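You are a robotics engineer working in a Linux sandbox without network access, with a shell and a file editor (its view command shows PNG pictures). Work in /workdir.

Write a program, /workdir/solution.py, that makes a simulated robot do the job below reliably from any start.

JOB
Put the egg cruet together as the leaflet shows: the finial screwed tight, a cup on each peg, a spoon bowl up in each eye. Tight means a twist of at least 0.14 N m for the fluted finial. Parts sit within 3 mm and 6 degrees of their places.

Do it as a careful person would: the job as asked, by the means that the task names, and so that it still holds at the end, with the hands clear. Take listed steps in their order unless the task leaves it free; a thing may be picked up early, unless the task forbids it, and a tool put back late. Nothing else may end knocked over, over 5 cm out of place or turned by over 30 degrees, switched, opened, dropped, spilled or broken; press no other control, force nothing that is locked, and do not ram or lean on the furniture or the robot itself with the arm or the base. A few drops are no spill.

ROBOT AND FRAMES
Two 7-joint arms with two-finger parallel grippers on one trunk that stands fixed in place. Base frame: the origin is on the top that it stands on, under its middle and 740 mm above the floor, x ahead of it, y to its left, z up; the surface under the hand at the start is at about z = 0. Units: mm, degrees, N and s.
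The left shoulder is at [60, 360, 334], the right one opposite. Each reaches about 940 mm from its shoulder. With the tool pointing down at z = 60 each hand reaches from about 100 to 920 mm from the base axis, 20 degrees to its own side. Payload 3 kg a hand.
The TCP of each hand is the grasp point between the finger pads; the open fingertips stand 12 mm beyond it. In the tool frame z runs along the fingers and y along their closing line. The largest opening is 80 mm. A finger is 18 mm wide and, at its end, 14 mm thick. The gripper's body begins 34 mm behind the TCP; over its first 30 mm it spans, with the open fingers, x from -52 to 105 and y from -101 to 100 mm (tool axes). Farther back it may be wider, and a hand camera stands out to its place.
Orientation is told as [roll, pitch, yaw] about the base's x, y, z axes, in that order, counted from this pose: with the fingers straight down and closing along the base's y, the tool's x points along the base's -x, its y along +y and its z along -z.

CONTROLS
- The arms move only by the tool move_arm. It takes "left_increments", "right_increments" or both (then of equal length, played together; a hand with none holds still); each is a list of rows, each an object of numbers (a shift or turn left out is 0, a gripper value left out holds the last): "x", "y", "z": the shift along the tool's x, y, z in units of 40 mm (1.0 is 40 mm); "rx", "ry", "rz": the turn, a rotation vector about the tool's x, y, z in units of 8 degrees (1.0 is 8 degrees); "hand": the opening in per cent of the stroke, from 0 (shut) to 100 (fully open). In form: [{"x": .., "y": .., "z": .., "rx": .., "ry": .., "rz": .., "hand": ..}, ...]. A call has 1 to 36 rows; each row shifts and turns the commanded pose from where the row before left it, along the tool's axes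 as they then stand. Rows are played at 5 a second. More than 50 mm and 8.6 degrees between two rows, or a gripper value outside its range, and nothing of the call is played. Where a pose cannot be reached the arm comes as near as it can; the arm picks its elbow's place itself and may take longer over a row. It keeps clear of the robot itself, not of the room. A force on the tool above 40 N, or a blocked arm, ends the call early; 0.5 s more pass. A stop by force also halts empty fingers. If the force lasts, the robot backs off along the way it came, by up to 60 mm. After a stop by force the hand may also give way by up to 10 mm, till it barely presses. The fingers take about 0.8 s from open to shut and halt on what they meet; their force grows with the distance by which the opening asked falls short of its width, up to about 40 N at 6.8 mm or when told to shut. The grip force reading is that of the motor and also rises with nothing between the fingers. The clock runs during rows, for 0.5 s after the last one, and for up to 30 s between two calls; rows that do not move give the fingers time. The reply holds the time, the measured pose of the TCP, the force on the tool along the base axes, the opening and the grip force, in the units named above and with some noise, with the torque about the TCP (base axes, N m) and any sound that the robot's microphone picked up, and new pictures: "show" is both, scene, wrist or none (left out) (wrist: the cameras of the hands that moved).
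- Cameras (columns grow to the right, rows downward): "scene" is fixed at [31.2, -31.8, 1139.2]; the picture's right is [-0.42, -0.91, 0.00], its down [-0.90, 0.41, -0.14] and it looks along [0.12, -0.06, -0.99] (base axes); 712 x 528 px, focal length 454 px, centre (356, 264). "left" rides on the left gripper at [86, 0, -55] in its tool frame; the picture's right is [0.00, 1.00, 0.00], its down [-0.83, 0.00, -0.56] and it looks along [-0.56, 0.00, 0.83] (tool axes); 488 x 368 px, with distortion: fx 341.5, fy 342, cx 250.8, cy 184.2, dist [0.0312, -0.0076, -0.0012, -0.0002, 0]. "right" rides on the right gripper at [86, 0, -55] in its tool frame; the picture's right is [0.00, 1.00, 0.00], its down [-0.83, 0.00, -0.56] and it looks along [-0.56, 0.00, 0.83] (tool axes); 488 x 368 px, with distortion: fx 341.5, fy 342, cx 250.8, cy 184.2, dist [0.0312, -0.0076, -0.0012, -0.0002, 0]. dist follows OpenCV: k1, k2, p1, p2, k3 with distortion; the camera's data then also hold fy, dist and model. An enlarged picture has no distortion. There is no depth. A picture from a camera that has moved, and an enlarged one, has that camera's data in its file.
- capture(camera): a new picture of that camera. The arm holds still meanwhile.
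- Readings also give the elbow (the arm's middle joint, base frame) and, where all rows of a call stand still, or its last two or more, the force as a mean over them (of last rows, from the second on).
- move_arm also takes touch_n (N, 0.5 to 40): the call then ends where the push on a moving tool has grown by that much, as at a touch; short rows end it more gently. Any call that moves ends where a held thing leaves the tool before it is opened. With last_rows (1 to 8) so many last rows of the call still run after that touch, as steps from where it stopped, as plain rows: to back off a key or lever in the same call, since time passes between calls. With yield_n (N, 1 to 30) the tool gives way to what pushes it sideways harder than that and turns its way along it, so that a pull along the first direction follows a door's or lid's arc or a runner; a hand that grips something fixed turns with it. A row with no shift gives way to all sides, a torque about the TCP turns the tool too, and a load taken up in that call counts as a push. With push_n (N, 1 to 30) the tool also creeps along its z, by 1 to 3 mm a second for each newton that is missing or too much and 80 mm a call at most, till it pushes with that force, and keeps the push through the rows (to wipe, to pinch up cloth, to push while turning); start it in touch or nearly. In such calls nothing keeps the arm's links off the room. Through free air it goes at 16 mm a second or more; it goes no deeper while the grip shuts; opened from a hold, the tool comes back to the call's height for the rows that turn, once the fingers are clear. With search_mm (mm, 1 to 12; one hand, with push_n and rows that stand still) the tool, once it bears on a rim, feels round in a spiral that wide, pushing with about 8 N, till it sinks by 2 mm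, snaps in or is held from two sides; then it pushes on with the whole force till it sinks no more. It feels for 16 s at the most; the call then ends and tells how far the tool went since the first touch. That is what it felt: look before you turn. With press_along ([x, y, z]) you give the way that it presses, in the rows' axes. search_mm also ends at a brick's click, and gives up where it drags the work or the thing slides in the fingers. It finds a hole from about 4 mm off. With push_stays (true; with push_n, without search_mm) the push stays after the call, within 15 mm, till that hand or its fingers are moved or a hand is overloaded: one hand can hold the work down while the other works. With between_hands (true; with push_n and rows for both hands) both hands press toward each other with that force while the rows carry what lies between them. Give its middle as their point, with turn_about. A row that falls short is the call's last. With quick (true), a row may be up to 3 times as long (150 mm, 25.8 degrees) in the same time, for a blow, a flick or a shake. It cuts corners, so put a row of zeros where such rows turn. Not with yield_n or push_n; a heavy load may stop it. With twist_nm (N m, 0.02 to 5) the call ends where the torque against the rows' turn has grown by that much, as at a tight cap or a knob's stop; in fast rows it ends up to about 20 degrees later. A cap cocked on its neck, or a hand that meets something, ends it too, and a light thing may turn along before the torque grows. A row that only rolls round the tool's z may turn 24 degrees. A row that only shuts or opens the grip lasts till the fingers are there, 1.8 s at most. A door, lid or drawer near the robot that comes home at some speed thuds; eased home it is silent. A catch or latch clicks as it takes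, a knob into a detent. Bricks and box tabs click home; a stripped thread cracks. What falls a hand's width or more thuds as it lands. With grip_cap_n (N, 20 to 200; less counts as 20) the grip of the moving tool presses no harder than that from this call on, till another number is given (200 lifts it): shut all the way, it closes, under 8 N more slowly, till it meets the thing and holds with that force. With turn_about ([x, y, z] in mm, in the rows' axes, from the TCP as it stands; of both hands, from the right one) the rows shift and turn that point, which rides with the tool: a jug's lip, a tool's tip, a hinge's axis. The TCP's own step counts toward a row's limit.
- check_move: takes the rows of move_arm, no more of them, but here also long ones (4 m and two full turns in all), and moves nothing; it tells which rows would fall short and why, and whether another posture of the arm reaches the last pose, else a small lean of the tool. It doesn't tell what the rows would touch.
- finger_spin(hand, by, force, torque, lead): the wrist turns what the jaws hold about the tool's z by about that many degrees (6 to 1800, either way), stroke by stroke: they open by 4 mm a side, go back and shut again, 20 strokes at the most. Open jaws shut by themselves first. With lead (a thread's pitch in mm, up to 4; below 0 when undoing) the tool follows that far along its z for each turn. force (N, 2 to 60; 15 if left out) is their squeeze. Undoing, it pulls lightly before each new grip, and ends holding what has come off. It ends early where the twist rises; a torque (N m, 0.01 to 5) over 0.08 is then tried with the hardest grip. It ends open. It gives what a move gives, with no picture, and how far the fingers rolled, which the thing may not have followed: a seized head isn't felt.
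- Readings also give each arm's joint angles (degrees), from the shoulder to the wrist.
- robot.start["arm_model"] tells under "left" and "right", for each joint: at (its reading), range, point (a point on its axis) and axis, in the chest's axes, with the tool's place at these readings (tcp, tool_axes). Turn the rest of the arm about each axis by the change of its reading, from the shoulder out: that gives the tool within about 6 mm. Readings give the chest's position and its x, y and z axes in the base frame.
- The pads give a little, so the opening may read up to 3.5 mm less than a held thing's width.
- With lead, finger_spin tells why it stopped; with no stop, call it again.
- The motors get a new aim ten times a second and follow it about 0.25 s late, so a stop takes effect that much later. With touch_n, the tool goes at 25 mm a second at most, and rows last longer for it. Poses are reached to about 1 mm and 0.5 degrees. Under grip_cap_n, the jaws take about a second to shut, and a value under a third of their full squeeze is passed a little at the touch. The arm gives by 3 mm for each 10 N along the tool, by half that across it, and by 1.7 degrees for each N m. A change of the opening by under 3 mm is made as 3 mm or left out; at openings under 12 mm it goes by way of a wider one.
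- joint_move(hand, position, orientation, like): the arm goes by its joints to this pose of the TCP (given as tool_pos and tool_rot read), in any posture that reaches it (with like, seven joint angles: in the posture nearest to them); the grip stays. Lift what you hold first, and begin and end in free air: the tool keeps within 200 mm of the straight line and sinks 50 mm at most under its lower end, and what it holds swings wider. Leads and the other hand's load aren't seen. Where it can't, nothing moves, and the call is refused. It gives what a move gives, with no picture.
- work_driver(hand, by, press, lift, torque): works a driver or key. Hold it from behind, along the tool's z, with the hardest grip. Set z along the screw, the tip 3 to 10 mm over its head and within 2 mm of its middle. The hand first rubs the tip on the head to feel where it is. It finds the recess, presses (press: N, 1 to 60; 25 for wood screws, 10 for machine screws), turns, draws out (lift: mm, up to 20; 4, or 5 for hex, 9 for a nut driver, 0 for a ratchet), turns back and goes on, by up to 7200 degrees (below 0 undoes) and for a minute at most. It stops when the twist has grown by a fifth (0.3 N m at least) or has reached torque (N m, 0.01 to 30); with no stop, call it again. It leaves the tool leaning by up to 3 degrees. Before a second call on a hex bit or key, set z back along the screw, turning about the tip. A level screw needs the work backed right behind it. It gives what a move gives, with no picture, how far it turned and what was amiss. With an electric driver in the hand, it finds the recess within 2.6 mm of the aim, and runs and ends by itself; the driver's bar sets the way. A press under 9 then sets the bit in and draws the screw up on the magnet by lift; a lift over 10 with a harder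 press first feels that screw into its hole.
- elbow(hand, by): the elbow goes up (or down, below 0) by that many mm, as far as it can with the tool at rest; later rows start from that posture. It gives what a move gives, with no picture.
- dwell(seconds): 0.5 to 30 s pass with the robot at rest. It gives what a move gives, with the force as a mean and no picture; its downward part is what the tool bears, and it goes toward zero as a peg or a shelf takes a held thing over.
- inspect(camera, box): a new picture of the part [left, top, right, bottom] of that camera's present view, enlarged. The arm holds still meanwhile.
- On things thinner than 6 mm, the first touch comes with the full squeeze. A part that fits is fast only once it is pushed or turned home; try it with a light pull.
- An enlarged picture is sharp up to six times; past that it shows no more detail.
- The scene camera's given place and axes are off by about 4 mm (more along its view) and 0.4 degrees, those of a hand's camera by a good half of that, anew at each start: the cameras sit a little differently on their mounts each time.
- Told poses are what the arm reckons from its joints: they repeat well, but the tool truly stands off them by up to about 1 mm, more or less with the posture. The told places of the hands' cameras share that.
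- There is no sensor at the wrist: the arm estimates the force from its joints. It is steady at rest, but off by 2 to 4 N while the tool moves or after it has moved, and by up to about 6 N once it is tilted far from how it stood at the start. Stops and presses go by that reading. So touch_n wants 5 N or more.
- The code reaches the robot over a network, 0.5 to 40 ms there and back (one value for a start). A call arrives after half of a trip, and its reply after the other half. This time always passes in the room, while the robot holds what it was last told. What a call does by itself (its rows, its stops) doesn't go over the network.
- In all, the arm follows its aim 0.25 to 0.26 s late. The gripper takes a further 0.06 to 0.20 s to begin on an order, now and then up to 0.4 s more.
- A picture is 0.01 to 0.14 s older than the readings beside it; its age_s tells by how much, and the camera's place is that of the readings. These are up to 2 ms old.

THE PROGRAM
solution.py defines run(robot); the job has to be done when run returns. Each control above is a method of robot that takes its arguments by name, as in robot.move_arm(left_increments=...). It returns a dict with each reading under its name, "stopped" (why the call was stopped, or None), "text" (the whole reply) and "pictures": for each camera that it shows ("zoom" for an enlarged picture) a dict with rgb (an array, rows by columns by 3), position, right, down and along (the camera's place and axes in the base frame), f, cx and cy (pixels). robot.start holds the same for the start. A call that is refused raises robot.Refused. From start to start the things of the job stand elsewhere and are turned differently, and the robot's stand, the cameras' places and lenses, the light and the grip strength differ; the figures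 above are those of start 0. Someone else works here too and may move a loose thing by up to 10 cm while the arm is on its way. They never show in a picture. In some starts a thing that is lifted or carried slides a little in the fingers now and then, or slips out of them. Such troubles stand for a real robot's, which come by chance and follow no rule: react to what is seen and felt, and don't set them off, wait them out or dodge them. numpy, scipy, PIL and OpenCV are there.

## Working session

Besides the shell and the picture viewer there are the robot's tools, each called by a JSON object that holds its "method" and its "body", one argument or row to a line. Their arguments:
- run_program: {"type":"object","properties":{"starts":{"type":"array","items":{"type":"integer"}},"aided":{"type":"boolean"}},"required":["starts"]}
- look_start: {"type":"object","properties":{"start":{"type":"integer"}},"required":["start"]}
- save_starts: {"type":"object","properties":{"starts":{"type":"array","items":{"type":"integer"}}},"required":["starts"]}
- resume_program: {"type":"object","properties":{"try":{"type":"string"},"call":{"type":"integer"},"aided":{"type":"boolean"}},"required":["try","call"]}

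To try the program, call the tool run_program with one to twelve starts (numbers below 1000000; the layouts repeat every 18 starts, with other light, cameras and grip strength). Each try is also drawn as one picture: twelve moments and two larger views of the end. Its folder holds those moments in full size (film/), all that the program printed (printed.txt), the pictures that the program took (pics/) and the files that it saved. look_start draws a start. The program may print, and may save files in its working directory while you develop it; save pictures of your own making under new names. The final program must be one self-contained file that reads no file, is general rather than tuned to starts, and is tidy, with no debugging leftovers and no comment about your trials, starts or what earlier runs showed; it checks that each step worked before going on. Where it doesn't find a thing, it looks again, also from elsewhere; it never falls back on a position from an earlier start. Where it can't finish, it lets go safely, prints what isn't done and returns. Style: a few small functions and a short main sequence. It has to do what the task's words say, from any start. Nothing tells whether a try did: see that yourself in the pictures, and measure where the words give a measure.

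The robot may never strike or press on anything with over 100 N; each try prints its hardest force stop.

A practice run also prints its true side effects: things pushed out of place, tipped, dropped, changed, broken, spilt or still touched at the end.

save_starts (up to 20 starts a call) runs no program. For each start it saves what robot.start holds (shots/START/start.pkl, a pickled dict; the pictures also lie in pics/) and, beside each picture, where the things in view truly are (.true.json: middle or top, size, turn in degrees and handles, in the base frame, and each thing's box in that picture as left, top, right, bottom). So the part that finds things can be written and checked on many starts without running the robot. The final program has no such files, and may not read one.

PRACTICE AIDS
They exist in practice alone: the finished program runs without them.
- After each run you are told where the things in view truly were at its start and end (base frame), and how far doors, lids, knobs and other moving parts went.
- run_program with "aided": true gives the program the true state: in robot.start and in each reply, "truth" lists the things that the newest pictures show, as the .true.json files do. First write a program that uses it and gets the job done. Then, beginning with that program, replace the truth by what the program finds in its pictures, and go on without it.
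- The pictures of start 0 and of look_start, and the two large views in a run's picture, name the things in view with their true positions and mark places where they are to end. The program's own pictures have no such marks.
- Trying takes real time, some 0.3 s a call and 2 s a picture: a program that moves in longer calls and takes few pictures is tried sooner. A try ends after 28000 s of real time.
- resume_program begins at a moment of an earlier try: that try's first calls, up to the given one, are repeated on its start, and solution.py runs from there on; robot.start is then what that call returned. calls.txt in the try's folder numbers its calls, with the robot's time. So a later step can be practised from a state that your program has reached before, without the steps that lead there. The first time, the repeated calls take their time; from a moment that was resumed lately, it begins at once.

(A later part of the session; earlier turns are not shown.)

View /workdir/v/m.png

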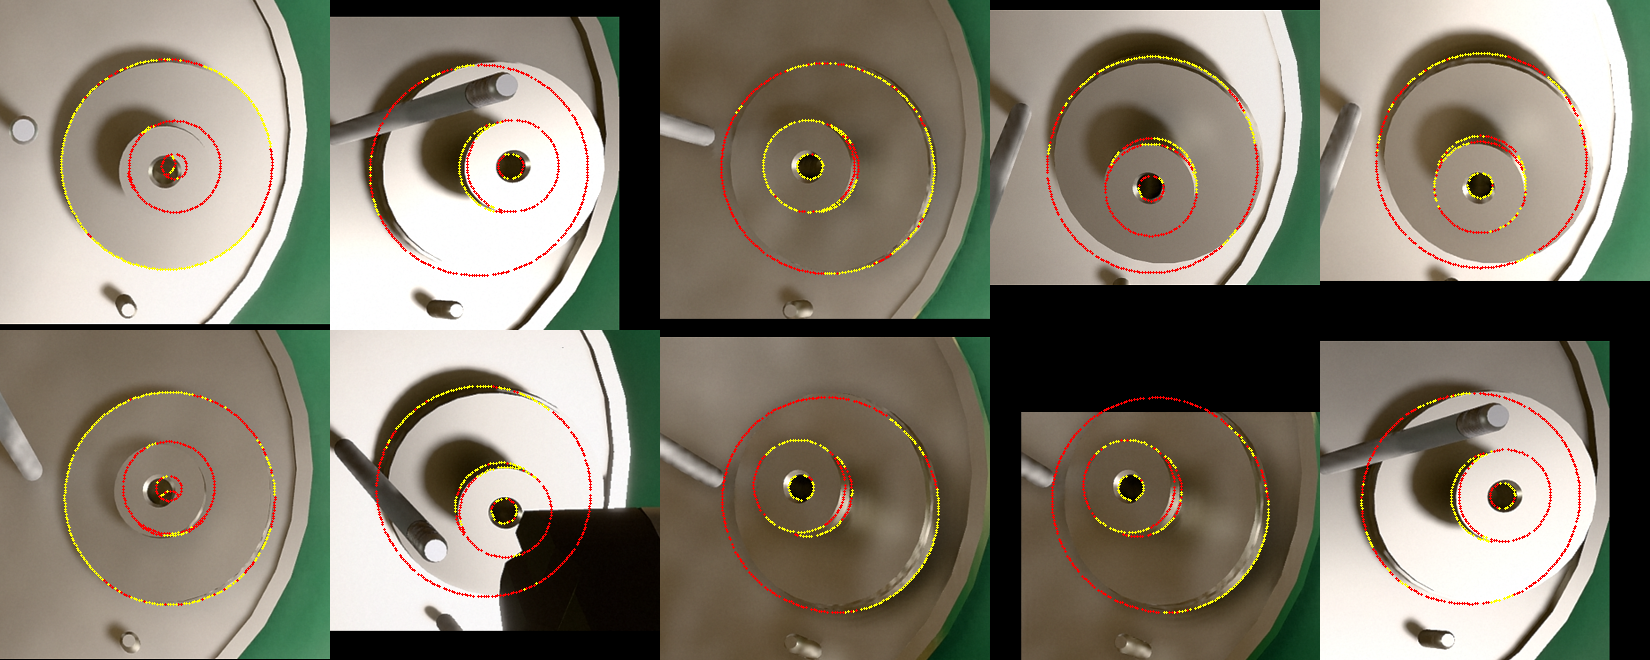

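```bash
cd /workdir && cat build.sh && wc -l src/*.py && cat src/a_head.py src/b_shape.py src/c_parts.py
```

```text
#!/bin/bash
# usage: build.sh [extra files]; src/*.py then the extras
cd /workdir; cat src/*.py "$@" > solution.py; python3 -m py_compile solution.py
   84 src/a_head.py
   94 src/b_shape.py
   85 src/c_parts.py
  115 src/d_view.py
  103 src/e_fit.py
  224 src/f_arm.py
   88 src/g_scene.py
  197 src/h_plan.py
   86 src/i_find.py
  175 src/j_cell.py
  202 src/k_hands.py
  206 src/l_job.py
 1659 total
"""Assemble the egg cruet: rest, column, carrier, collar, finial, six cups, six spoons.

Things are found by matching the outlines of their shapes to the edges in the hand cameras' pictures.
Grasps and arm postures are chosen against a model of what was seen. Poses are 4 x 4 matrices, lengths mm.
"""
from contextlib import suppress
from functools import partial
from itertools import islice, product, takewhile

import cv2
import numpy as np
from scipy.optimize import least_squares
from scipy.spatial import ConvexHull, cKDTree
from scipy.spatial.transform import Rotation

UP = np.array([0.0, 0.0, 1.0])


class Trouble(Exception):
    """A step did not work; it may be tried anew."""


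class NoWay(Trouble):
    """An arm has no free way to a pose, and has not moved."""


# ---------------------------------------------------------------- poses

def pose(position=(0, 0, 0), rotation=np.eye(3)):
    result = np.eye(4)
    result[:3, :3], result[:3, 3] = rotation, position
    return result


def turn(axis, degrees):
    return pose(rotation=Rotation.from_euler(axis, degrees, degrees=True).as_matrix())


def shift(x=0.0, y=0.0, z=0.0):
    return pose((x, y, z))


def raised(frame, height):
    return shift(z=height) @ frame


def twist(vector):
    """The pose of a shift (mm) and a rotation vector (degrees)."""
    return pose(vector[:3], Rotation.from_rotvec(vector[3:], degrees=True).as_matrix())


def untwist(frame):
    return np.r_[frame[:3, 3], Rotation.from_matrix(frame[:3, :3]).as_rotvec(degrees=True)]


def inverse(frame):
    return pose(-frame[:3, :3].T @ frame[:3, 3], frame[:3, :3].T)


def apply(frame, points):
    return np.asarray(points, float) @ frame[:3, :3].T + frame[:3, 3]


def unit(vectors):
    return vectors / (np.linalg.norm(vectors, axis=-1, keepdims=True) + 1e-12)


def heading(vector):
    return np.degrees(np.arctan2(vector[1], vector[0]))


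def lean(frame):
    """Degrees between a frame's z and the vertical."""
    return np.degrees(np.arccos(np.clip(frame[2, 2], -1, 1)))


def wrap(degrees, period=360.0):
    return (degrees + period / 2) % period - period / 2


def apart(a, b):
    return np.linalg.norm(a[:3, 3] - b[:3, 3])


# ---------------------------------------------------------------- shapes

def spread(corners, spacing):
    """Evenly spaced points and directions along a polyline."""
    points, directions = [], []
    for a, b in zip(corners[:-1], corners[1:]):
        count = max(1, round(np.linalg.norm(b - a) / spacing))
        points.append(a + (np.arange(count)[:, None] + 0.5) / count * (b - a))
        directions.append(np.tile(unit(b - a), (count, 1)))
    return np.vstack(points), np.vstack(directions)


def ring(radius, spacing):
    """Unit vectors toward evenly spaced points on a level circle."""
    angles = np.linspace(0, 2 * np.pi, max(8, round(2 * np.pi * radius / spacing)), endpoint=False)
    return np.c_[np.cos(angles), np.sin(angles), 0 * angles]


def doubled(rays, angles):
    """Which rays lie within their angle (radians) of one that comes before them, other than their neighbours."""
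    first, second = cKDTree(rays).query_pairs(angles.max(initial=0), output_type="ndarray").T
    close = (np.linalg.norm(rays[first] - rays[second], axis=1) < angles[second]) & (second - first > 1)
    return np.isin(np.arange(len(rays)), second[close])


class Lathe:
    """A solid of revolution about the z of its place, which may stretch it; its profile runs counter-clockwise."""
    CELL = 0.2

    def __init__(self, profile, place=np.eye(4), smooth=(), faint=()):
        self.profile, self.place, self.smooth, self.faint = np.array(profile, float), place, smooth, faint
        cells = np.round((self.profile + [0, 2]) / self.CELL).astype(np.int32)
        solid = np.zeros(cells.max(0)[::-1] + 8, np.uint8)
        cv2.fillPoly(solid, [cells], 1)
        self.solid, self.inward = cv2.erode(solid, np.ones((5, 5), np.uint8)) > 0, np.linalg.inv(place)

    def contains(self, points):
        x, y, z = np.moveaxis(apply(self.inward, points), -1, 0)
        rows = np.clip((z + 2) / self.CELL + 0.5, 0, self.solid.shape[0] - 1).astype(int)
        return self.solid[rows, np.minimum(np.hypot(x, y) / self.CELL + 0.5, self.solid.shape[1] - 1).astype(int)]

    def skin(self, spacing):
        levels = np.vstack([self.profile, spread(self.profile, spacing)[0]])
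        return apply(self.place, np.vstack([radius * ring(radius, spacing) + height * UP for radius, height in levels]))

    def edges(self, eye, spacing):
        """Its creases and its silhouette; smooth creases show only as part of that, and faint ones count less."""
        eye, sides, edges = apply(self.inward, eye), np.roll(self.profile, -1, 0) - self.profile, []
        for index, (radius, height) in enumerate(self.profile):
            outward = ring(radius, spacing * (3 if index in self.faint else 1))
            facing = [dz * (outward @ eye - radius) > dr * (eye[2] - height) for dr, dz in sides[[index - 1, index]]]
            outward = outward[((facing[0] != facing[1]) | (index not in self.smooth)) & (radius > 0)]
            edges.append((radius * outward + height * UP, np.cross(UP, outward)))
        for (r0, z0), (r1, z1) in zip(self.profile[:-1], self.profile[1:]):
            if z1 - z0 > 0.5:
                cosine = (r0 + (r1 - r0) / (z1 - z0) * (eye[2] - z0)) / (np.hypot(*eye[:2]) + 1e-9)
                for side in (-1, 1) if abs(cosine) < 0.98 else ():
                    angle = np.arctan2(eye[1], eye[0]) + side * np.arccos(cosine)
                    out = np.array([np.cos(angle), np.sin(angle), 0])
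                    edges.append(spread(np.array([r0 * out + z0 * UP, r1 * out + z1 * UP]), spacing))
        return [(apply(self.place, points), unit(directions @ self.place[:3, :3].T)) for points, directions in edges]


class Shape:
    """Lathes and sharp edges (wires) in a thing's own frame: origin under its middle, z up when it stands."""

    def __init__(self, lathes=(), wires=(), spacing=1.0, faces=(), pieces=None):
        self.lathes, self.wires, self.spacing = lathes, [np.array(w, float) for w in wires], spacing
        self.skin = np.vstack([*(lathe.skin(5) for lathe in lathes), *(spread(w, 5)[0] for w in self.wires), *faces])
        self.hull = self.skin[ConvexHull(self.skin, qhull_options="QJ").vertices]
        self.pieces = pieces or [lathe.skin(5) for lathe in lathes] + self.wires
        self.looks = [self]
        self.height, self.radius = self.hull[:, 2].max(), np.hypot(*self.hull[:, :2].T).max()

    def contains(self, points):
        inside = np.zeros(points.shape[:-1], bool)
        for lathe in self.lathes:
            inside |= lathe.contains(points)
        return inside

    def outline(self, eye, coarseness=1.0):
        """Points and directions of the edges that the shape does not hide from the eye, evenly spaced as seen."""
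        spacing = self.spacing * coarseness
        edges = [edge for lathe in self.lathes for edge in lathe.edges(eye, spacing)]
        edges += [spread(wire, spacing) for wire in self.wires]
        points, directions = (np.vstack(column) for column in zip(*edges))
        rays = unit(eye - points)
        seen = np.diff(np.floor(np.cumsum(np.sqrt(np.abs(1 - (rays * directions).sum(1) ** 2)))), prepend=0) > 0
        steps = np.arange(0.8, np.hypot(self.height, 2 * self.radius) if self.lathes else 0, 1.5)
        seen[seen] = ~self.contains(points[seen, None] + steps[:, None] * rays[seen, None]).any(1)
        seen[seen] = ~doubled(rays[seen], 0.55 * spacing / np.linalg.norm(eye - points[seen], axis=1))
        return points[seen], directions[seen]


def tube(bore, radius, height, place=np.eye(4)):
    return Lathe([(bore, 1.2), (bore + 1.2, 0), (radius, 0), (radius, height), (bore + 1.2, height),
                  (bore, height - 1.2)], place)


def pin(radius, foot, top, place=np.eye(4)):
    return Lathe([(0, foot), (radius, foot), (radius, top - 1), (radius - 1, top), (0, top)], place, smooth=(2,))


def rectangle(x0, x1, y0, y1, z):
    return [(x0, y0, z), (x1, y0, z), (x1, y1, z), (x0, y1, z), (x0, y0, z)]


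def spoon_from(height):
    """The spoon above that height; its hollow faces -x."""
    oval = shift(-1.1, 0, 97) @ turn("y", 90) @ np.diag([1.44, 1, 1, 1])
    return Shape([Lathe([(0, height), (2.35, height), (2.35, 84), (0, 84)], smooth=(2,), faint=(1,) if height else ()),
                  Lathe([(0, 0), (9.7, 0), (8, 2.2), (4.4, 3.7), (0, 4.3)], oval, smooth=(2, 3))], spacing=0.7)


def fluted_finial():
    """The finial; its twelve lobes may be turned any way, so it has several looks."""
    body = Lathe([(0, 15), (4, 15), (4, 0), (9.45, 0), (9.45, 14), (12.6, 14), (12.6, 27), (2, 40), (0, 40)],
                 smooth=(1, 4, 5, 6), faint=(5, 6))
    angles = np.linspace(0, 2 * np.pi, 97)[:, None]
    lobes = np.hstack([np.cos(angles), np.sin(angles), 0 * angles]) * (12.35 - 0.55 * np.cos(12 * angles))
    looks = [Shape([body], [apply(turn("z", spin), lobes) + z * UP for z in (14, 27)], 0.7) for spin in range(0, 30, 6)]
    looks[0].looks = looks
    return looks[0]


def tray_rim(azimuth):
    """The corners of a piece of the tray's rim."""
    return np.vstack([apply(turn("z", azimuth + end), [(99, 0, 20), (107, 0, 20), (107, 0, 0)]) for end in (0, 15)])


def leaflet_line(*corners):
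    """A line on the leaflet's face, given as (sideways, share of the way up)."""
    return [(135 * up, side, 265 * up) for side, up in corners]


def leaflet_faces():
    """Points on the front and on both ends of the wedge that bears the leaflet."""
    ups = np.linspace(0, 1, 30)
    front = [leaflet_line(*[(side, up) for side in range(-210, 211, 10)]) for up in ups]
    return front + [np.linspace((135 * up, side, 265 * up), (195 - 60 * up, side, 265 * up), int(21 - 20 * up))
                    for up in ups for side in (-210, 210)]


BOARD_TOP, BOARD_HALF, RACK_TOP = 9.0, (150, 400), 35.0
TRAY_FLOOR, PEG_TOP, ROD_TOP, DISH_FLOOR = 16.5, 31.7, 128.0, 20.0
PEGS = [turn("z", 30 + 60 * k) @ shift(x=75) for k in range(6)]
EYES = [turn("z", 60 * k) @ shift(x=30) for k in range(6)]
PINS = [pin(3.85, TRAY_FLOOR, ROD_TOP)] + [pin(3.25, TRAY_FLOOR, PEG_TOP, peg) for peg in PEGS]
RACKS = [(-111, -91, -360, -230), (-51, -31, -360, -230)]
COUNTS = {"rest": 1, "column": 1, "carrier": 1, "collar": 1, "finial": 1, "cup": 6, "spoon": 6}
RACK_HOLES = [shift(x, y) for x in (-41, -101) for y in (-245, -295, -345)]
SHAPES = {
    "stand": Shape([Lathe([(0, 10.4), (106, 10.4), (106, 20.5), (99.6, 20.5), (99.6, TRAY_FLOOR),
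                           (0, TRAY_FLOOR)]), *PINS],
                   spacing=1.5, pieces=[tray_rim(k) for k in range(0, 360, 15)] + [p.skin(5) for p in PINS]),
    "rest": Shape([Lathe([(4.4, 1.3), (5.7, 0), (16, 0), (16, 5), (9, 5), (9, 17), (37.4, 17), (38.75, 20), (38.75, 24.9),
                          (36, 24.9), (36, 20.7), (9.4, 20.7), (9.4, 30), (4.4, 30)],
                         smooth=(1, 4, 5, 6, 7, 11), faint=(9, 10, 12))]),
    "column": Shape([Lathe([(4.4, 1.1), (5.5, 0), (9.4, 0), (9.4, 4), (7.9, 7.5), (11.6, 14), (11.6, 26), (7.9, 32.5),
                            (9.4, 36), (9.4, 40), (5.5, 40), (4.4, 38.9)], smooth=range(1, 11))], spacing=0.7),
    "carrier": Shape([tube(4.4, 9.4, 16), *[tube(2.8, 5.6, 16, eye) for eye in EYES]],
                     [apply(eye, [(-20, y, 12), (-6, y, 12)]) for eye in EYES for y in (-2, 2)]),
    "collar": Shape([tube(4.4, 9.4, 14)], spacing=0.5),
    "finial": fluted_finial(),
    "cup": Shape([Lathe([(0, 17), (4.2, 17), (4.2, 1.5), (5.7, 0), (16, 0), (16, 4), (7.4, 4), (7.4, 18), (13.5, 23),
                         (20.5, 35), (22, 54), (19.3, 54), (18.1, 35.5), (10.9, 26.2), (0, 26.2)],
                        smooth=(1, 9, 12))]),
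    "spoon": spoon_from(0),
    "bowl": spoon_from(68),
    "eye": Shape([tube(2.8, 5.6, 16)], spacing=0.4),
    "hole": Shape(wires=[3 * ring(3, 0.8)], spacing=0.4),
    "board": Shape(wires=[rectangle(-150, 150, -400, 400, 0), *[rectangle(*rack, RACK_TOP) for rack in RACKS]],
                   spacing=5, pieces=[rectangle(*rack, 0) + rectangle(*rack, RACK_TOP) for rack in RACKS]),
    "leaflet": Shape(wires=[leaflet_line((-210, 0), (210, 0), (210, 1), (-210, 1), (-210, 0))], spacing=5,
                     faces=leaflet_faces(),
                     pieces=[rectangle(0, 195, -210, 210, 0) + leaflet_line((-210, 1), (210, 1))]),
}
```

```bash
cd /workdir && cat src/d_view.py src/e_fit.py src/f_arm.py
```

```text
# ---------------------------------------------------------------- pictures

CHANCE = 0.35


class View:
    """An undistorted picture with its camera and the strength of its edges."""

    def __init__(self, picture, mount_error=np.eye(4)):
        axes = Rotation.from_matrix(np.array([picture[k] for k in ("right", "down", "along")]).T).as_matrix()
        self.told = pose(picture["position"], axes)
        self.camera = self.told @ mount_error
        self.focal = np.array([picture["f"], picture.get("fy", picture["f"])])
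        self.centre = np.array([picture["cx"], picture["cy"]]) - 0.5
        self.rgb = np.ascontiguousarray(picture["rgb"], np.uint8)
        self.size = np.array(self.rgb.shape[1::-1])
        if picture.get("dist") is not None:
            lens = np.array([[self.focal[0], 0, self.centre[0]], [0, self.focal[1], self.centre[1]], [0, 0, 1]])
            maps = cv2.initUndistortRectifyMap(lens, np.array(picture["dist"], float), None, lens, self.size, cv2.CV_32F)
            self.rgb = cv2.remap(self.rgb, *maps, cv2.INTER_LINEAR, borderMode=cv2.BORDER_REPLICATE)
        self.blocked, self.responses = np.zeros(self.rgb.shape[:2], np.uint8), {}
        logs = np.log(cv2.GaussianBlur(self.rgb.astype(np.float32), (0, 0), 0.8) + 20)
        colours = logs @ np.float32([[1 / 3, 1, 0.35], [1 / 3, -1, 0.35], [1 / 3, 0, -0.7]])
        gx, gy = (cv2.Scharr(colours, -1, *axis) / 32 for axis in ((1, 0), (0, 1)))
        self.tensor = np.dstack([(gx * gx).sum(2), 2 * (gx * gy).sum(2), (gy * gy).sum(2)])
        self.noise = max(np.sqrt(np.percentile(self.tensor[..., 0] + self.tensor[..., 2], 30)), 0.003)

    @property
    def eye(self):
        return self.camera[:3, 3]

    def project(self, points):
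        local = (points - self.eye) @ self.camera[:3, :3]
        return local[..., :2] / np.maximum(local[..., 2:], 1.0) * self.focal + self.centre

    def ground(self, pixel, height):
        """Where a pixel's ray meets that height."""
        ray = self.camera[:3, :3] @ [*(pixel - self.centre) / self.focal, 1]
        return self.eye + ray * (height - self.eye[2]) / min(ray[2], -1e-3)

    def scale(self, point):
        """Pixels a millimetre at that point."""
        return self.focal[0] / max((point - self.eye) @ self.camera[:3, 2], 1.0)

    def normals(self, points, directions):
        along = unit(self.project(points + 0.1 * directions) - self.project(points))
        return along[..., ::-1] * [1, -1]

    def shows(self, pixels):
        within = ((pixels >= 7) & (pixels <= self.size - 8)).all(-1)
        column, row = np.moveaxis(np.clip(pixels, 0, self.size - 1).astype(int), -1, 0)
        return within & (self.blocked[row, column] == 0)

    def block(self, points, grow=0):
        """Disregard what lies behind the convex hull of these points."""
        points = points[(points - self.eye) @ self.camera[:3, 2] > 10]
        if len(points):
            corners = cv2.convexHull(np.clip(self.project(points), -5000, 5000).astype(np.int32))
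            cv2.fillConvexPoly(self.blocked, corners, 1)
            cv2.polylines(self.blocked, [corners], True, 1, 1 + 2 * int(grow))

    def busiest(self, window, contrast):
        """The pixel, well inside the picture, round which the most edges run in all directions, and how many do."""
        energy, free = self.tensor[..., 0] + self.tensor[..., 2], cv2.dilate(self.blocked, np.ones((7, 7))) == 0
        sharp = self.tensor * ((energy > contrast ** 2) * free / (energy + 1e-9))[..., None]
        xx, xy, yy = np.moveaxis(cv2.GaussianBlur(sharp, (0, 0), window), -1, 0)
        least = np.pad(((xx + yy - np.hypot(xx - yy, xy)) * free)[25:-25, 25:-25], 25)
        return np.array(np.unravel_index(least.argmax(), least.shape)[::-1]), least.max()

    def strength(self, pixels, normals):
        """How far the contrast across the normals exceeds that along them, in units of the noise."""
        grid = pixels.astype(np.float32)
        xx, xy, yy = np.moveaxis(cv2.remap(self.tensor, grid[..., 0], grid[..., 1], cv2.INTER_LINEAR), -1, 0)
        across = np.maximum(xx * normals[..., 0] ** 2 + xy * normals[..., 0] * normals[..., 1]
                            + yy * normals[..., 1] ** 2, 0)
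        return np.maximum(np.sqrt(across) - 1.5 * np.sqrt(np.maximum(xx + yy - across, 0)), 0) / self.noise

    def response(self, tolerance):
        """For twelve directions of the normal, a map of the trust in an edge within that many pixels."""
        radius = int(np.clip(round(tolerance), 1, 12))
        if radius not in self.responses:
            grid = np.dstack(np.meshgrid(np.arange(self.size[0]), np.arange(self.size[1])))
            disc = cv2.getStructuringElement(cv2.MORPH_ELLIPSE, (2 * radius - 1,) * 2)
            maps = [trust(self.strength(grid, np.array([np.cos(a), np.sin(a)]))) for a in np.arange(12) * np.pi / 12]
            maps = np.array([cv2.GaussianBlur(cv2.dilate(m, disc), (0, 0), 0.5 * radius) for m in maps], np.float32)
            maps[:, ~self.shows(grid)] = CHANCE
            self.responses[radius] = maps
        return self.responses[radius]

    def nearest_edges(self, points, directions, reach):
        """For each model point: its normal, the pixels to the likeliest edge along it, and that edge's weight."""
        pixels, normals = self.project(points), self.normals(points, directions)
        step = max(0.5, reach / 8)
        offsets = np.arange(-12 * step - 2 * step, 12 * step + 2.5 * step, step)
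        profile = self.strength(pixels[:, None] + offsets[:, None] * normals[:, None], normals[:, None])
        before, middle, after = profile[:, :-2], profile[:, 1:-1], profile[:, 2:]
        distance = offsets[1:-1] + step * (before - after) / np.minimum(2 * (before - 2 * middle + after), -1e-6)
        weight = (middle > before) * (middle >= after) * trust(middle) * np.exp(-0.5 * (distance / reach) ** 2)
        best = np.arange(len(points)), weight.argmax(1)
        return normals, np.clip(distance[best], -3 * reach, 3 * reach), weight[best] * self.shows(pixels)


def trust(strength):
    return strength ** 2 / (strength ** 2 + 9)


def edge_equations(view, points, directions, frame, reach):
    """Weighted pixel errors of an outline, and how a small twist of the frame about its origin changes them."""
    normals, errors, weights = view.nearest_edges(points, directions, reach)
    local, pixels = apply(inverse(frame), points), view.project(points)
    moved = [view.project(apply(frame @ twist(0.01 * axis), local)) for axis in np.eye(6)]
    slopes = np.array([((m - pixels) * normals).sum(1) / 0.01 for m in moved]).T
    return slopes * np.sqrt(weights)[:, None], errors * np.sqrt(weights)




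def lattice(spans, steps):
    """All twists on a grid with these half-widths and steps."""
    axes = [np.arange(-np.floor(span / step), np.floor(span / step) + 1) * step for span, step in zip(spans, steps)]
    return np.stack(np.meshgrid(*axes, indexing="ij"), -1).reshape(-1, 6)


def placed_outline(view, shape, frame, coarseness=1.0):
    points, directions = shape.outline(apply(inverse(frame), view.eye), coarseness)
    return apply(frame, points), directions @ frame[:3, :3].T


def rough_scores(view, shape, frame, pivot, twists, tolerance):
    """The evidence for the outline after each twist about the pivot, give or take the tolerance (mm)."""
    response = view.response(tolerance * view.scale(apply(frame, shape.hull.mean(0))))
    turns, index = np.unique(twists[:, 3:], axis=0, return_inverse=True)
    scores = np.zeros(len(twists))
    for number, rotation in enumerate(turns):
        outline = placed_outline(view, shape, pivot @ twist(np.r_[0, 0, 0, rotation]) @ inverse(pivot) @ frame, 2)
        length, chosen = 2 * shape.spacing * len(outline[0]), np.flatnonzero(index == number)
        points, directions = (column[::1 + len(column) // 250] for column in outline)
        normals = view.normals(points, directions)
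        bins = np.round(np.arctan2(normals[:, 1], normals[:, 0]) / np.pi * len(response)).astype(int) % len(response)
        for part in np.array_split(chosen, 1 + len(chosen) // 1000):
            pixels = view.project(points + (twists[part, :3] @ pivot[:3, :3].T)[:, None])
            pixels = np.clip(pixels + 0.5, 0, view.size - 1).astype(int)
            scores[part] = (response[bins, pixels[..., 1], pixels[..., 0]].mean(1) - CHANCE) * length
    return scores


class Fit:
    """A frame, the share of its outline that is in view, the share of that met by edges, and the evidence in mm."""

    def __init__(self, views, shape, frame, tolerance=0.3):
        met, shown, count = 0.0, 0.0, 1e-6
        for view in views:
            points, directions = placed_outline(view, shape, frame)
            met += view.nearest_edges(points, directions, max(1.0, tolerance * view.scale(points.mean(0))))[2].sum()
            shown, count = shown + view.shows(view.project(points)).sum(), count + len(points)
        self.frame, self.shown, self.share = frame, shown / count, met / max(shown, 1)
        self.evidence = (met - CHANCE * shown) * shape.spacing


def refine_look(views, shape, frame, pivot, slack, start=np.zeros(6), reach=1.0):
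    """Fit a twist about the pivot to the edges, held back by its slack (mm, degrees)."""
    current = np.array(start, float)
    relative, stiffness = inverse(pivot) @ frame, 1 / np.square(np.maximum(slack, 1e-3))
    for round_, shrink in enumerate((1, 1, 0.7, 0.5, 0.35, 0.25, 0.15, 0.15)):
        moved = pivot @ twist(current)
        if round_ in (0, 3):
            outlines = [shape.outline(apply(inverse(moved @ relative), view.eye)) for view in views]
        normal, right = np.diag(stiffness), -stiffness * current
        for view, (points, directions) in zip(views, outlines):
            points, directions = apply(moved @ relative, points), directions @ (moved @ relative)[:3, :3].T
            scale = view.scale(points.mean(0))
            slopes, errors = edge_equations(view, points, directions, moved, max(1.0, reach * shrink * scale))
            trusted = 0.2 / (0.5 + 0.15 * scale) ** 2
            normal, right = normal + trusted * slopes.T @ slopes, right + trusted * slopes.T @ errors
        current = untwist(twist(current) @ twist(np.linalg.solve(normal, right)))
    return Fit(views, shape, pivot @ twist(current) @ relative)


def refine(views, shape, *arguments, **options):
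    return max((refine_look(views, look, *arguments, **options) for look in shape.looks), key=lambda f: f.evidence)


def peaks(twists, scores, separation, count):
    """The best twists that differ from each other by more than the separation."""
    scores, found = scores.copy(), []
    while len(found) < count and scores.max() > -np.inf:
        found.append(twists[scores.argmax()])
        scores[(np.abs(twists - found[-1]) <= separation).all(1)] = -np.inf
    return found


def locate(views, shape, frame, pivot, spans, slack, step=0.8, tries=3):
    """The best fit after a search within the spans (mm, degrees) about the pivot."""
    arms = np.linalg.norm(np.cross(apply(inverse(pivot) @ frame, shape.hull)[:, None], np.eye(3)), axis=2).max(0)
    steps = np.r_[[step] * 3, np.degrees(1.5 * step / arms)]
    twists = lattice(spans, steps)
    scores = sum(rough_scores(view, shape, frame, pivot, twists, 0.7 * step) for view in views)
    starts = peaks(twists, scores, 2.5 * steps, tries)
    return max((refine(views, shape, frame, pivot, slack, start, step) for start in starts), key=lambda f: f.evidence)


def calibrate(views, stand):
    """A hand camera's error on its mount and the stand's frame, from views of the stand from several sides."""
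    fits = [locate([view], SHAPES["stand"], stand, stand, (14, 14, 16, 0, 0, 0), (20, 20, 20, 0.5, 0.5, 1), 2.0, 5)
            for view in views]
    fits = [(view, fit.frame) for view, fit in zip(views, fits) if fit.share > 0.4]
    if len(fits) < 3:
        raise Trouble("the stand was not seen well enough to set up the camera")

    def misfit(x):
        centre = shift(x[6], x[7]) @ stand @ shift(z=60)
        gaps = [untwist(inverse(centre) @ view.told @ twist(x[:6]) @ inverse(view.camera) @ seen @ shift(z=60))[:5]
                for view, seen in fits]
        return np.r_[x / [3, 3, 6, 0.3, 0.3, 0.3, 50, 50], np.ravel(gaps / np.array([0.3, 0.3, 0.6, 0.3, 0.3]))]

    solution = least_squares(misfit, np.zeros(8), loss="soft_l1", f_scale=2).x
    return twist(solution[:6]), shift(*solution[6:]) @ stand

# ---------------------------------------------------------------- the robot's body

DOWN, CAMERA_PLACE = turn("y", 180), (85.7, 0, -54.9)
FINGER = np.array([[(-9, 0, -6), (9, 14.5, 12)], [(-10, 8, -14), (10, 21, -6)], [(-10.5, 11, -34), (10.5, 26, -14)]])
PALM = np.array([[(-19, -104, -115), (19, 100, -34)], [(-26, -45, -110), (26, 45, -65)],
                 [(-52, -15, -82), (-29, 15, -46)], [(-36, -105, -150), (36, 88, -110)]])
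TOOL_RODS = np.array([[(28, 0, -93), (80, 0, -73)], [(90, 0, -66), (90, 1, -66)], [(0, 0, -135), (0, 0, -220)]])
TOOL_RADII = np.array([7, 18, 50])
LINK_RADII = np.array([80, 65, 72, 72, 62, 50, 55])
POST_RODS, POST_RADII = np.array([[(0, 0, 0), (0, 0, 700)], [(0, 0, 90), (40, 0, 90)]]), np.array([50, 45])
PALM_RODS, PALM_RADII = np.array([[(0, -82, -56), (0, 80, -56)], [(0, -80, -125), (0, 60, -125)]]), np.array([24, 35])


def finger_boxes(gap):
    boxes = FINGER + [0, gap / 2, 0]
    return np.concatenate([boxes, np.sort(boxes * [1, -1, 1], axis=1)])


def corners(boxes):
    return np.stack([boxes[:, [i, j, k], [0, 1, 2]] for i in (0, 1) for j in (0, 1) for k in (0, 1)], 1)


def box_distance(points, boxes):
    beyond = np.maximum(boxes[:, 0] - points[:, None], points[:, None] - boxes[:, 1])
    return (np.linalg.norm(np.maximum(beyond, 0), axis=2) + np.minimum(beyond.max(2), 0)).min(initial=1e3)


def rod_distance(points, rods, radii, point_radii=0.0):
    """The least gap between balls at the points and capsules round the rods."""
    along, offset = rods[:, 1] - rods[:, 0], points[:, None] - rods[:, 0]
    share = np.clip((offset * along).sum(2) / (along * along).sum(1), 0, 1)
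    gaps = np.linalg.norm(offset - share[..., None] * along, axis=2) - radii - np.reshape(point_radii, (-1, 1))
    return gaps.min(initial=1e3)


def beads(rods, radii):
    """Capsules as rows of balls."""
    shares = np.linspace(0, 1, 7)[:, None, None]
    return (rods[:, 0] + shares * (rods[:, 1] - rods[:, 0])).reshape(-1, 3), np.tile(radii, 7)


class Chain:
    """One arm's kinematics, for many sets of joint angles (radians) at once."""

    def __init__(self, model, chest):
        self.zero, (self.low, self.high) = np.radians(model["at"]), np.radians(model["range"]).T
        self.points = apply(chest, model["point"])
        self.axes = unit(np.array(model["axis"]) @ chest[:3, :3].T)
        self.tool = chest @ pose(model["tcp"], Rotation.from_matrix(np.array(model["tool_axes"]).T).as_matrix())
        self.shoulder = self.points[0]

    def forward(self, angles):
        """The tool's frames, and the joints' points and axes."""
        angles = np.atleast_2d(angles)
        frames, points, axes = np.tile(np.eye(4), (len(angles), 1, 1)), [], []
        for point, axis, angle in zip(self.points, self.axes, (angles - self.zero).T):
            points.append(frames[:, :3, :3] @ point + frames[:, :3, 3])
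            axes.append(frames[:, :3, :3] @ axis)
            cross, joint = np.cross(np.eye(3), axis), np.tile(np.eye(4), (len(angles), 1, 1))
            joint[:, :3, :3] += np.sin(angle)[:, None, None] * cross + (1 - np.cos(angle))[:, None, None] * (cross @ cross)
            joint[:, :3, 3] = point - joint[:, :3, :3] @ point
            frames = frames @ joint
        return frames @ self.tool, np.stack(points, 1), np.stack(axes, 1)

    def follow(self, angles, targets, rounds=12, tidy=0.0):
        """Joint angles that reach the targets from these angles, and by how much (mm) each misses."""
        angles = np.array(np.broadcast_to(angles, (len(targets), 7)))
        for round_ in range(rounds):
            tools, points, axes = self.forward(angles)
            turns = Rotation.from_matrix(targets[:, :3, :3] @ tools[:, :3, :3].transpose(0, 2, 1)).as_rotvec()
            errors = np.hstack([(targets[:, :3, 3] - tools[:, :3, 3]) / 300, turns])
            slopes = np.concatenate([np.cross(axes, tools[:, None, :3, 3] - points) / 300, axes], 2)
            solver = slopes @ np.linalg.inv(slopes.transpose(0, 2, 1) @ slopes + 1e-3 * np.eye(6))
            wish = np.maximum(self.low + 0.4 - angles, 0) - np.maximum(angles - self.high + 0.4, 0)
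            wish = (wish - 0.3 * angles * [0, 0, 1, 0, 0, 0, 0]) * tidy * (round_ < rounds - 5)
            steps = wish + np.einsum("nij,nj->ni", solver, errors - np.einsum("nij,ni->nj", slopes, wish))
            angles = np.clip(angles + steps / np.maximum(np.abs(steps).max(1, keepdims=True) / 0.4, 1), self.low, self.high)
        return angles, 300 * np.linalg.norm(errors, axis=1)

    def strain(self, angles, misses):
        """A cost that grows toward the joints' ends, with a wrist or arm stretched straight, and with a miss."""
        margins = np.degrees(np.minimum(angles - self.low, self.high - angles))
        bends = np.degrees(np.abs(angles[:, [3, 5]])) - [35, -10]
        cost = (np.maximum(28 - margins, 0) ** 2).sum(1) / 150 + (np.maximum(25 - bends, 0) ** 2).sum(1) / 150
        cost += 0.3 * (angles[:, [2, 4]] ** 2).sum(1)
        return np.where((misses < 2) & (margins.min(1) > 6) & (bends[:, 0] > 0), cost, np.inf)

    def postures(self, targets):
        """The easiest elbow-up joint angles for each target, and their strain."""
        wrists = targets[:, :3, 3] - 200 * targets[:, :3, 2] - self.shoulder
        seeds = np.zeros((3, len(targets), 7)) + [0, 0, 0, 2.2, 0, 0.9, 0]
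        seeds[..., 0] = np.arctan2(wrists[:, 1], wrists[:, 0]) * self.axes[0, 2]
        seeds[..., 6] = (self.low[6] + self.high[6]) / 2 + np.array([[-2], [0], [2]])
        angles, misses = self.follow(seeds.reshape(-1, 7), np.tile(targets, (3, 1, 1)), 30, 1.0)
        costs = self.strain(angles, misses).reshape(3, -1)
        return angles.reshape(3, -1, 7)[costs.argmin(0), np.arange(len(targets))], costs.min(0)

    def links(self, angles):
        """Rods for the base, shoulder, upper arm, elbow, forearm and the two parts of the wrist."""
        _, (p,), (a,) = self.forward(angles)
        return np.array([(p[0] * [1, 1, 0], p[0]), (p[1] - 65 * a[1], p[1] + 65 * a[1]), (p[1], p[2]),
                         (p[3] - 45 * a[3], p[3] + 45 * a[3]), (p[3], p[4]), (p[4] - 75 * a[5], p[4] + 75 * a[5]),
                         (p[4], p[6])])


class Hand:
    """One arm with its gripper and camera."""

    def __init__(self, robot, side):
        self.robot, self.side, self.mount_error, self.refused = robot, side, np.eye(4), []
        self.held, self.hold, self.held_by, self.zero_error = None, np.eye(4), None, np.zeros(3)
        chest = pose(robot.start["chest position"], np.array(robot.start["chest axes"], float).T)
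        self.chain = Chain(robot.start["arm_model"][side], chest)
        self.read(robot.start)
        self.wide = View(robot.start["pictures"][side])
        self.mount = pose(CAMERA_PLACE, (inverse(self.tool) @ self.wide.told)[:3, :3])
        self.aim = self.wide.told @ inverse(self.mount)
        self.zero_error, self.tool = (self.tool - self.aim)[:3, 3], self.aim
        outward = np.sign(self.chain.shoulder[1])
        self.parking = shift(480, 600 * outward, 520) @ turn("z", 30 * outward) @ DOWN
        other = Chain(robot.start["arm_model"]["left" if side == "right" else "right"], chest)
        parked = other.postures((shift(480, -600 * outward, 520) @ turn("z", -30 * outward) @ DOWN)[None])[0][0]
        self.others = np.vstack([POST_RODS, other.links(parked)]), np.r_[POST_RADII, LINK_RADII]

    def read(self, reply):
        self.reply = reply
        position, angles = reply[self.side + "_tool_pos"] - self.zero_error, reply[self.side + "_tool_rot"]
        self.tool = shift(*position) @ turn("xyz", angles) @ DOWN
        self.angles = np.radians(reply[self.side + "_joint angles"])
        self.gap = reply[self.side + "_finger_gap"]

    def rows(self, targets, stride, swing):
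        """Rows that lead from the present aim through the targets in steps of at most stride mm and swing degrees."""
        rows, current = [], self.aim
        for target in targets:
            change = untwist(inverse(current) @ target)
            count = int(np.ceil(max(np.linalg.norm(change[:3]) / stride, np.linalg.norm(change[3:]) / swing, 1e-3)))
            stops = [current @ twist(change * k / count) for k in range(count + 1)]
            steps = [untwist(inverse(a) @ b) / [40, 40, 40, 8, 8, 8] for a, b in zip(stops, stops[1:])]
            rows += [dict(zip(("x", "y", "z", "rx", "ry", "rz"), map(float, step))) for step in steps]
            current = target
        return rows

    def can_reach(self, *targets):
        rows = self.rows(targets[::-1 - len(targets) // 30][::-1], 400, 60)[:36]
        return "fall short" not in self.robot.check_move(**{self.side + "_increments": rows})["text"]

    def move(self, *targets, stride=40, swing=8, gap=None, rest=2, **options):
        """Go through the targets; tells whether the hand came to the last one without a stop."""
        rows = self.rows(targets, stride, swing) + [{} for _ in range(rest)]
        if gap is not None:
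            rows[0]["hand"] = float(np.clip(gap / 0.8, 0, 100))
        for first in range(0, len(rows), 36):
            self.read(self.robot.move_arm(**{self.side + "_increments": rows[first:first + 36]}, **options))
            if self.reply["stopped"] or "out of reach" in self.reply["text"]:
                self.aim = self.tool
                return False
        self.aim = targets[-1] if apart(self.tool, targets[-1]) < 1.5 else self.tool
        return True

    def go(self, *targets, **options):
        if not self.move(*targets, **options) and apart(self.tool, targets[-1]) > 3:
            raise Trouble(f"the {self.side} hand did not get through: {self.reply['stopped'] or 'out of reach'}")

    def settle(self, target, tolerance=0.4):
        """Go to the target and take out what the readings show to be left."""
        self.go(target, stride=20, rest=3)
        for _ in range(2):
            error = untwist(inverse(self.tool) @ target)
            if np.linalg.norm(error[:3]) < tolerance and np.linalg.norm(error[3:]) < 0.35:
                break
            self.go(target @ twist(0.8 * error), rest=3)
            self.aim = target

    def grip(self, gap, force=40):
        rows = [{"hand": float(np.clip(gap / 0.8, 0, 100))}, {}]
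        self.read(self.robot.move_arm(**{self.side + "_increments": rows}, grip_cap_n=force))

    def open(self, gap):
        if abs(gap - self.gap) > 1:
            self.grip(gap)

    def swing_to(self, target, angles):
        """Go by the joints; both ends must be high in free air."""
        rotation = Rotation.from_matrix((target @ DOWN)[:3, :3]).as_euler("xyz", degrees=True)
        self.read(self.robot.joint_move(hand=self.side, position=target[:3, 3].tolist(), orientation=rotation.tolist(),
                                        like=np.degrees(angles).tolist()))
        self.aim = target if apart(self.tool, target) < 1.5 else self.tool

    def body(self):
        """Rods and radii for the whole arm and hand as they stand."""
        rods = [self.chain.links(self.angles), apply(self.tool, TOOL_RODS), apply(self.tool, PALM_RODS)]
        return np.vstack(rods), np.r_[LINK_RADII, TOOL_RADII, PALM_RADII]

    def round_robot(self, tool, angles):
        """The least gap to the post, to its own base and to the other arm when that is parked."""
        links = self.chain.links(angles)
        arm, arm_radii = beads(links[3:], LINK_RADII[3:])
        hand, hand_radii = beads(apply(tool, np.vstack([TOOL_RODS, PALM_RODS])), np.r_[TOOL_RADII, PALM_RADII])
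        return min(rod_distance(arm, *self.others, arm_radii), rod_distance(hand, *self.others, hand_radii),
                   rod_distance(hand, links[:3], LINK_RADII[:3], hand_radii))

    def camera_at(self, tool):
        return tool @ self.mount @ self.mount_error

    def look(self, points=None, margin=0.0):
        """A picture: the whole view, or enlarged to the points with a margin (mm) round them."""
        if points is None:
            picture = self.robot.capture(camera=self.side)["pictures"][self.side]
        else:
            self.wide.camera = self.camera_at(self.tool)
            pixels, pad = self.wide.project(points), margin * self.wide.scale(points.mean(0))
            low, high = np.clip([pixels.min(0) - pad, pixels.max(0) + pad], 0, self.wide.size)
            half = self.wide.size / 2 * np.clip(((high - low) / self.wide.size).max(), 1 / 6, 1)
            middle = np.clip((low + high) / 2, half, self.wide.size - half)
            box = np.round(np.r_[middle - half, middle + half]).astype(int).tolist()
            picture = self.robot.inspect(camera=self.side, box=box)["pictures"]["zoom"]
        view = View(picture, self.mount_error)
        view.tool = view.told @ inverse(self.mount)
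        for box in corners(finger_boxes(self.gap)):
            view.block(apply(view.tool, box), 0.7 * view.scale(view.tool[:3, 3]))
        return view
```

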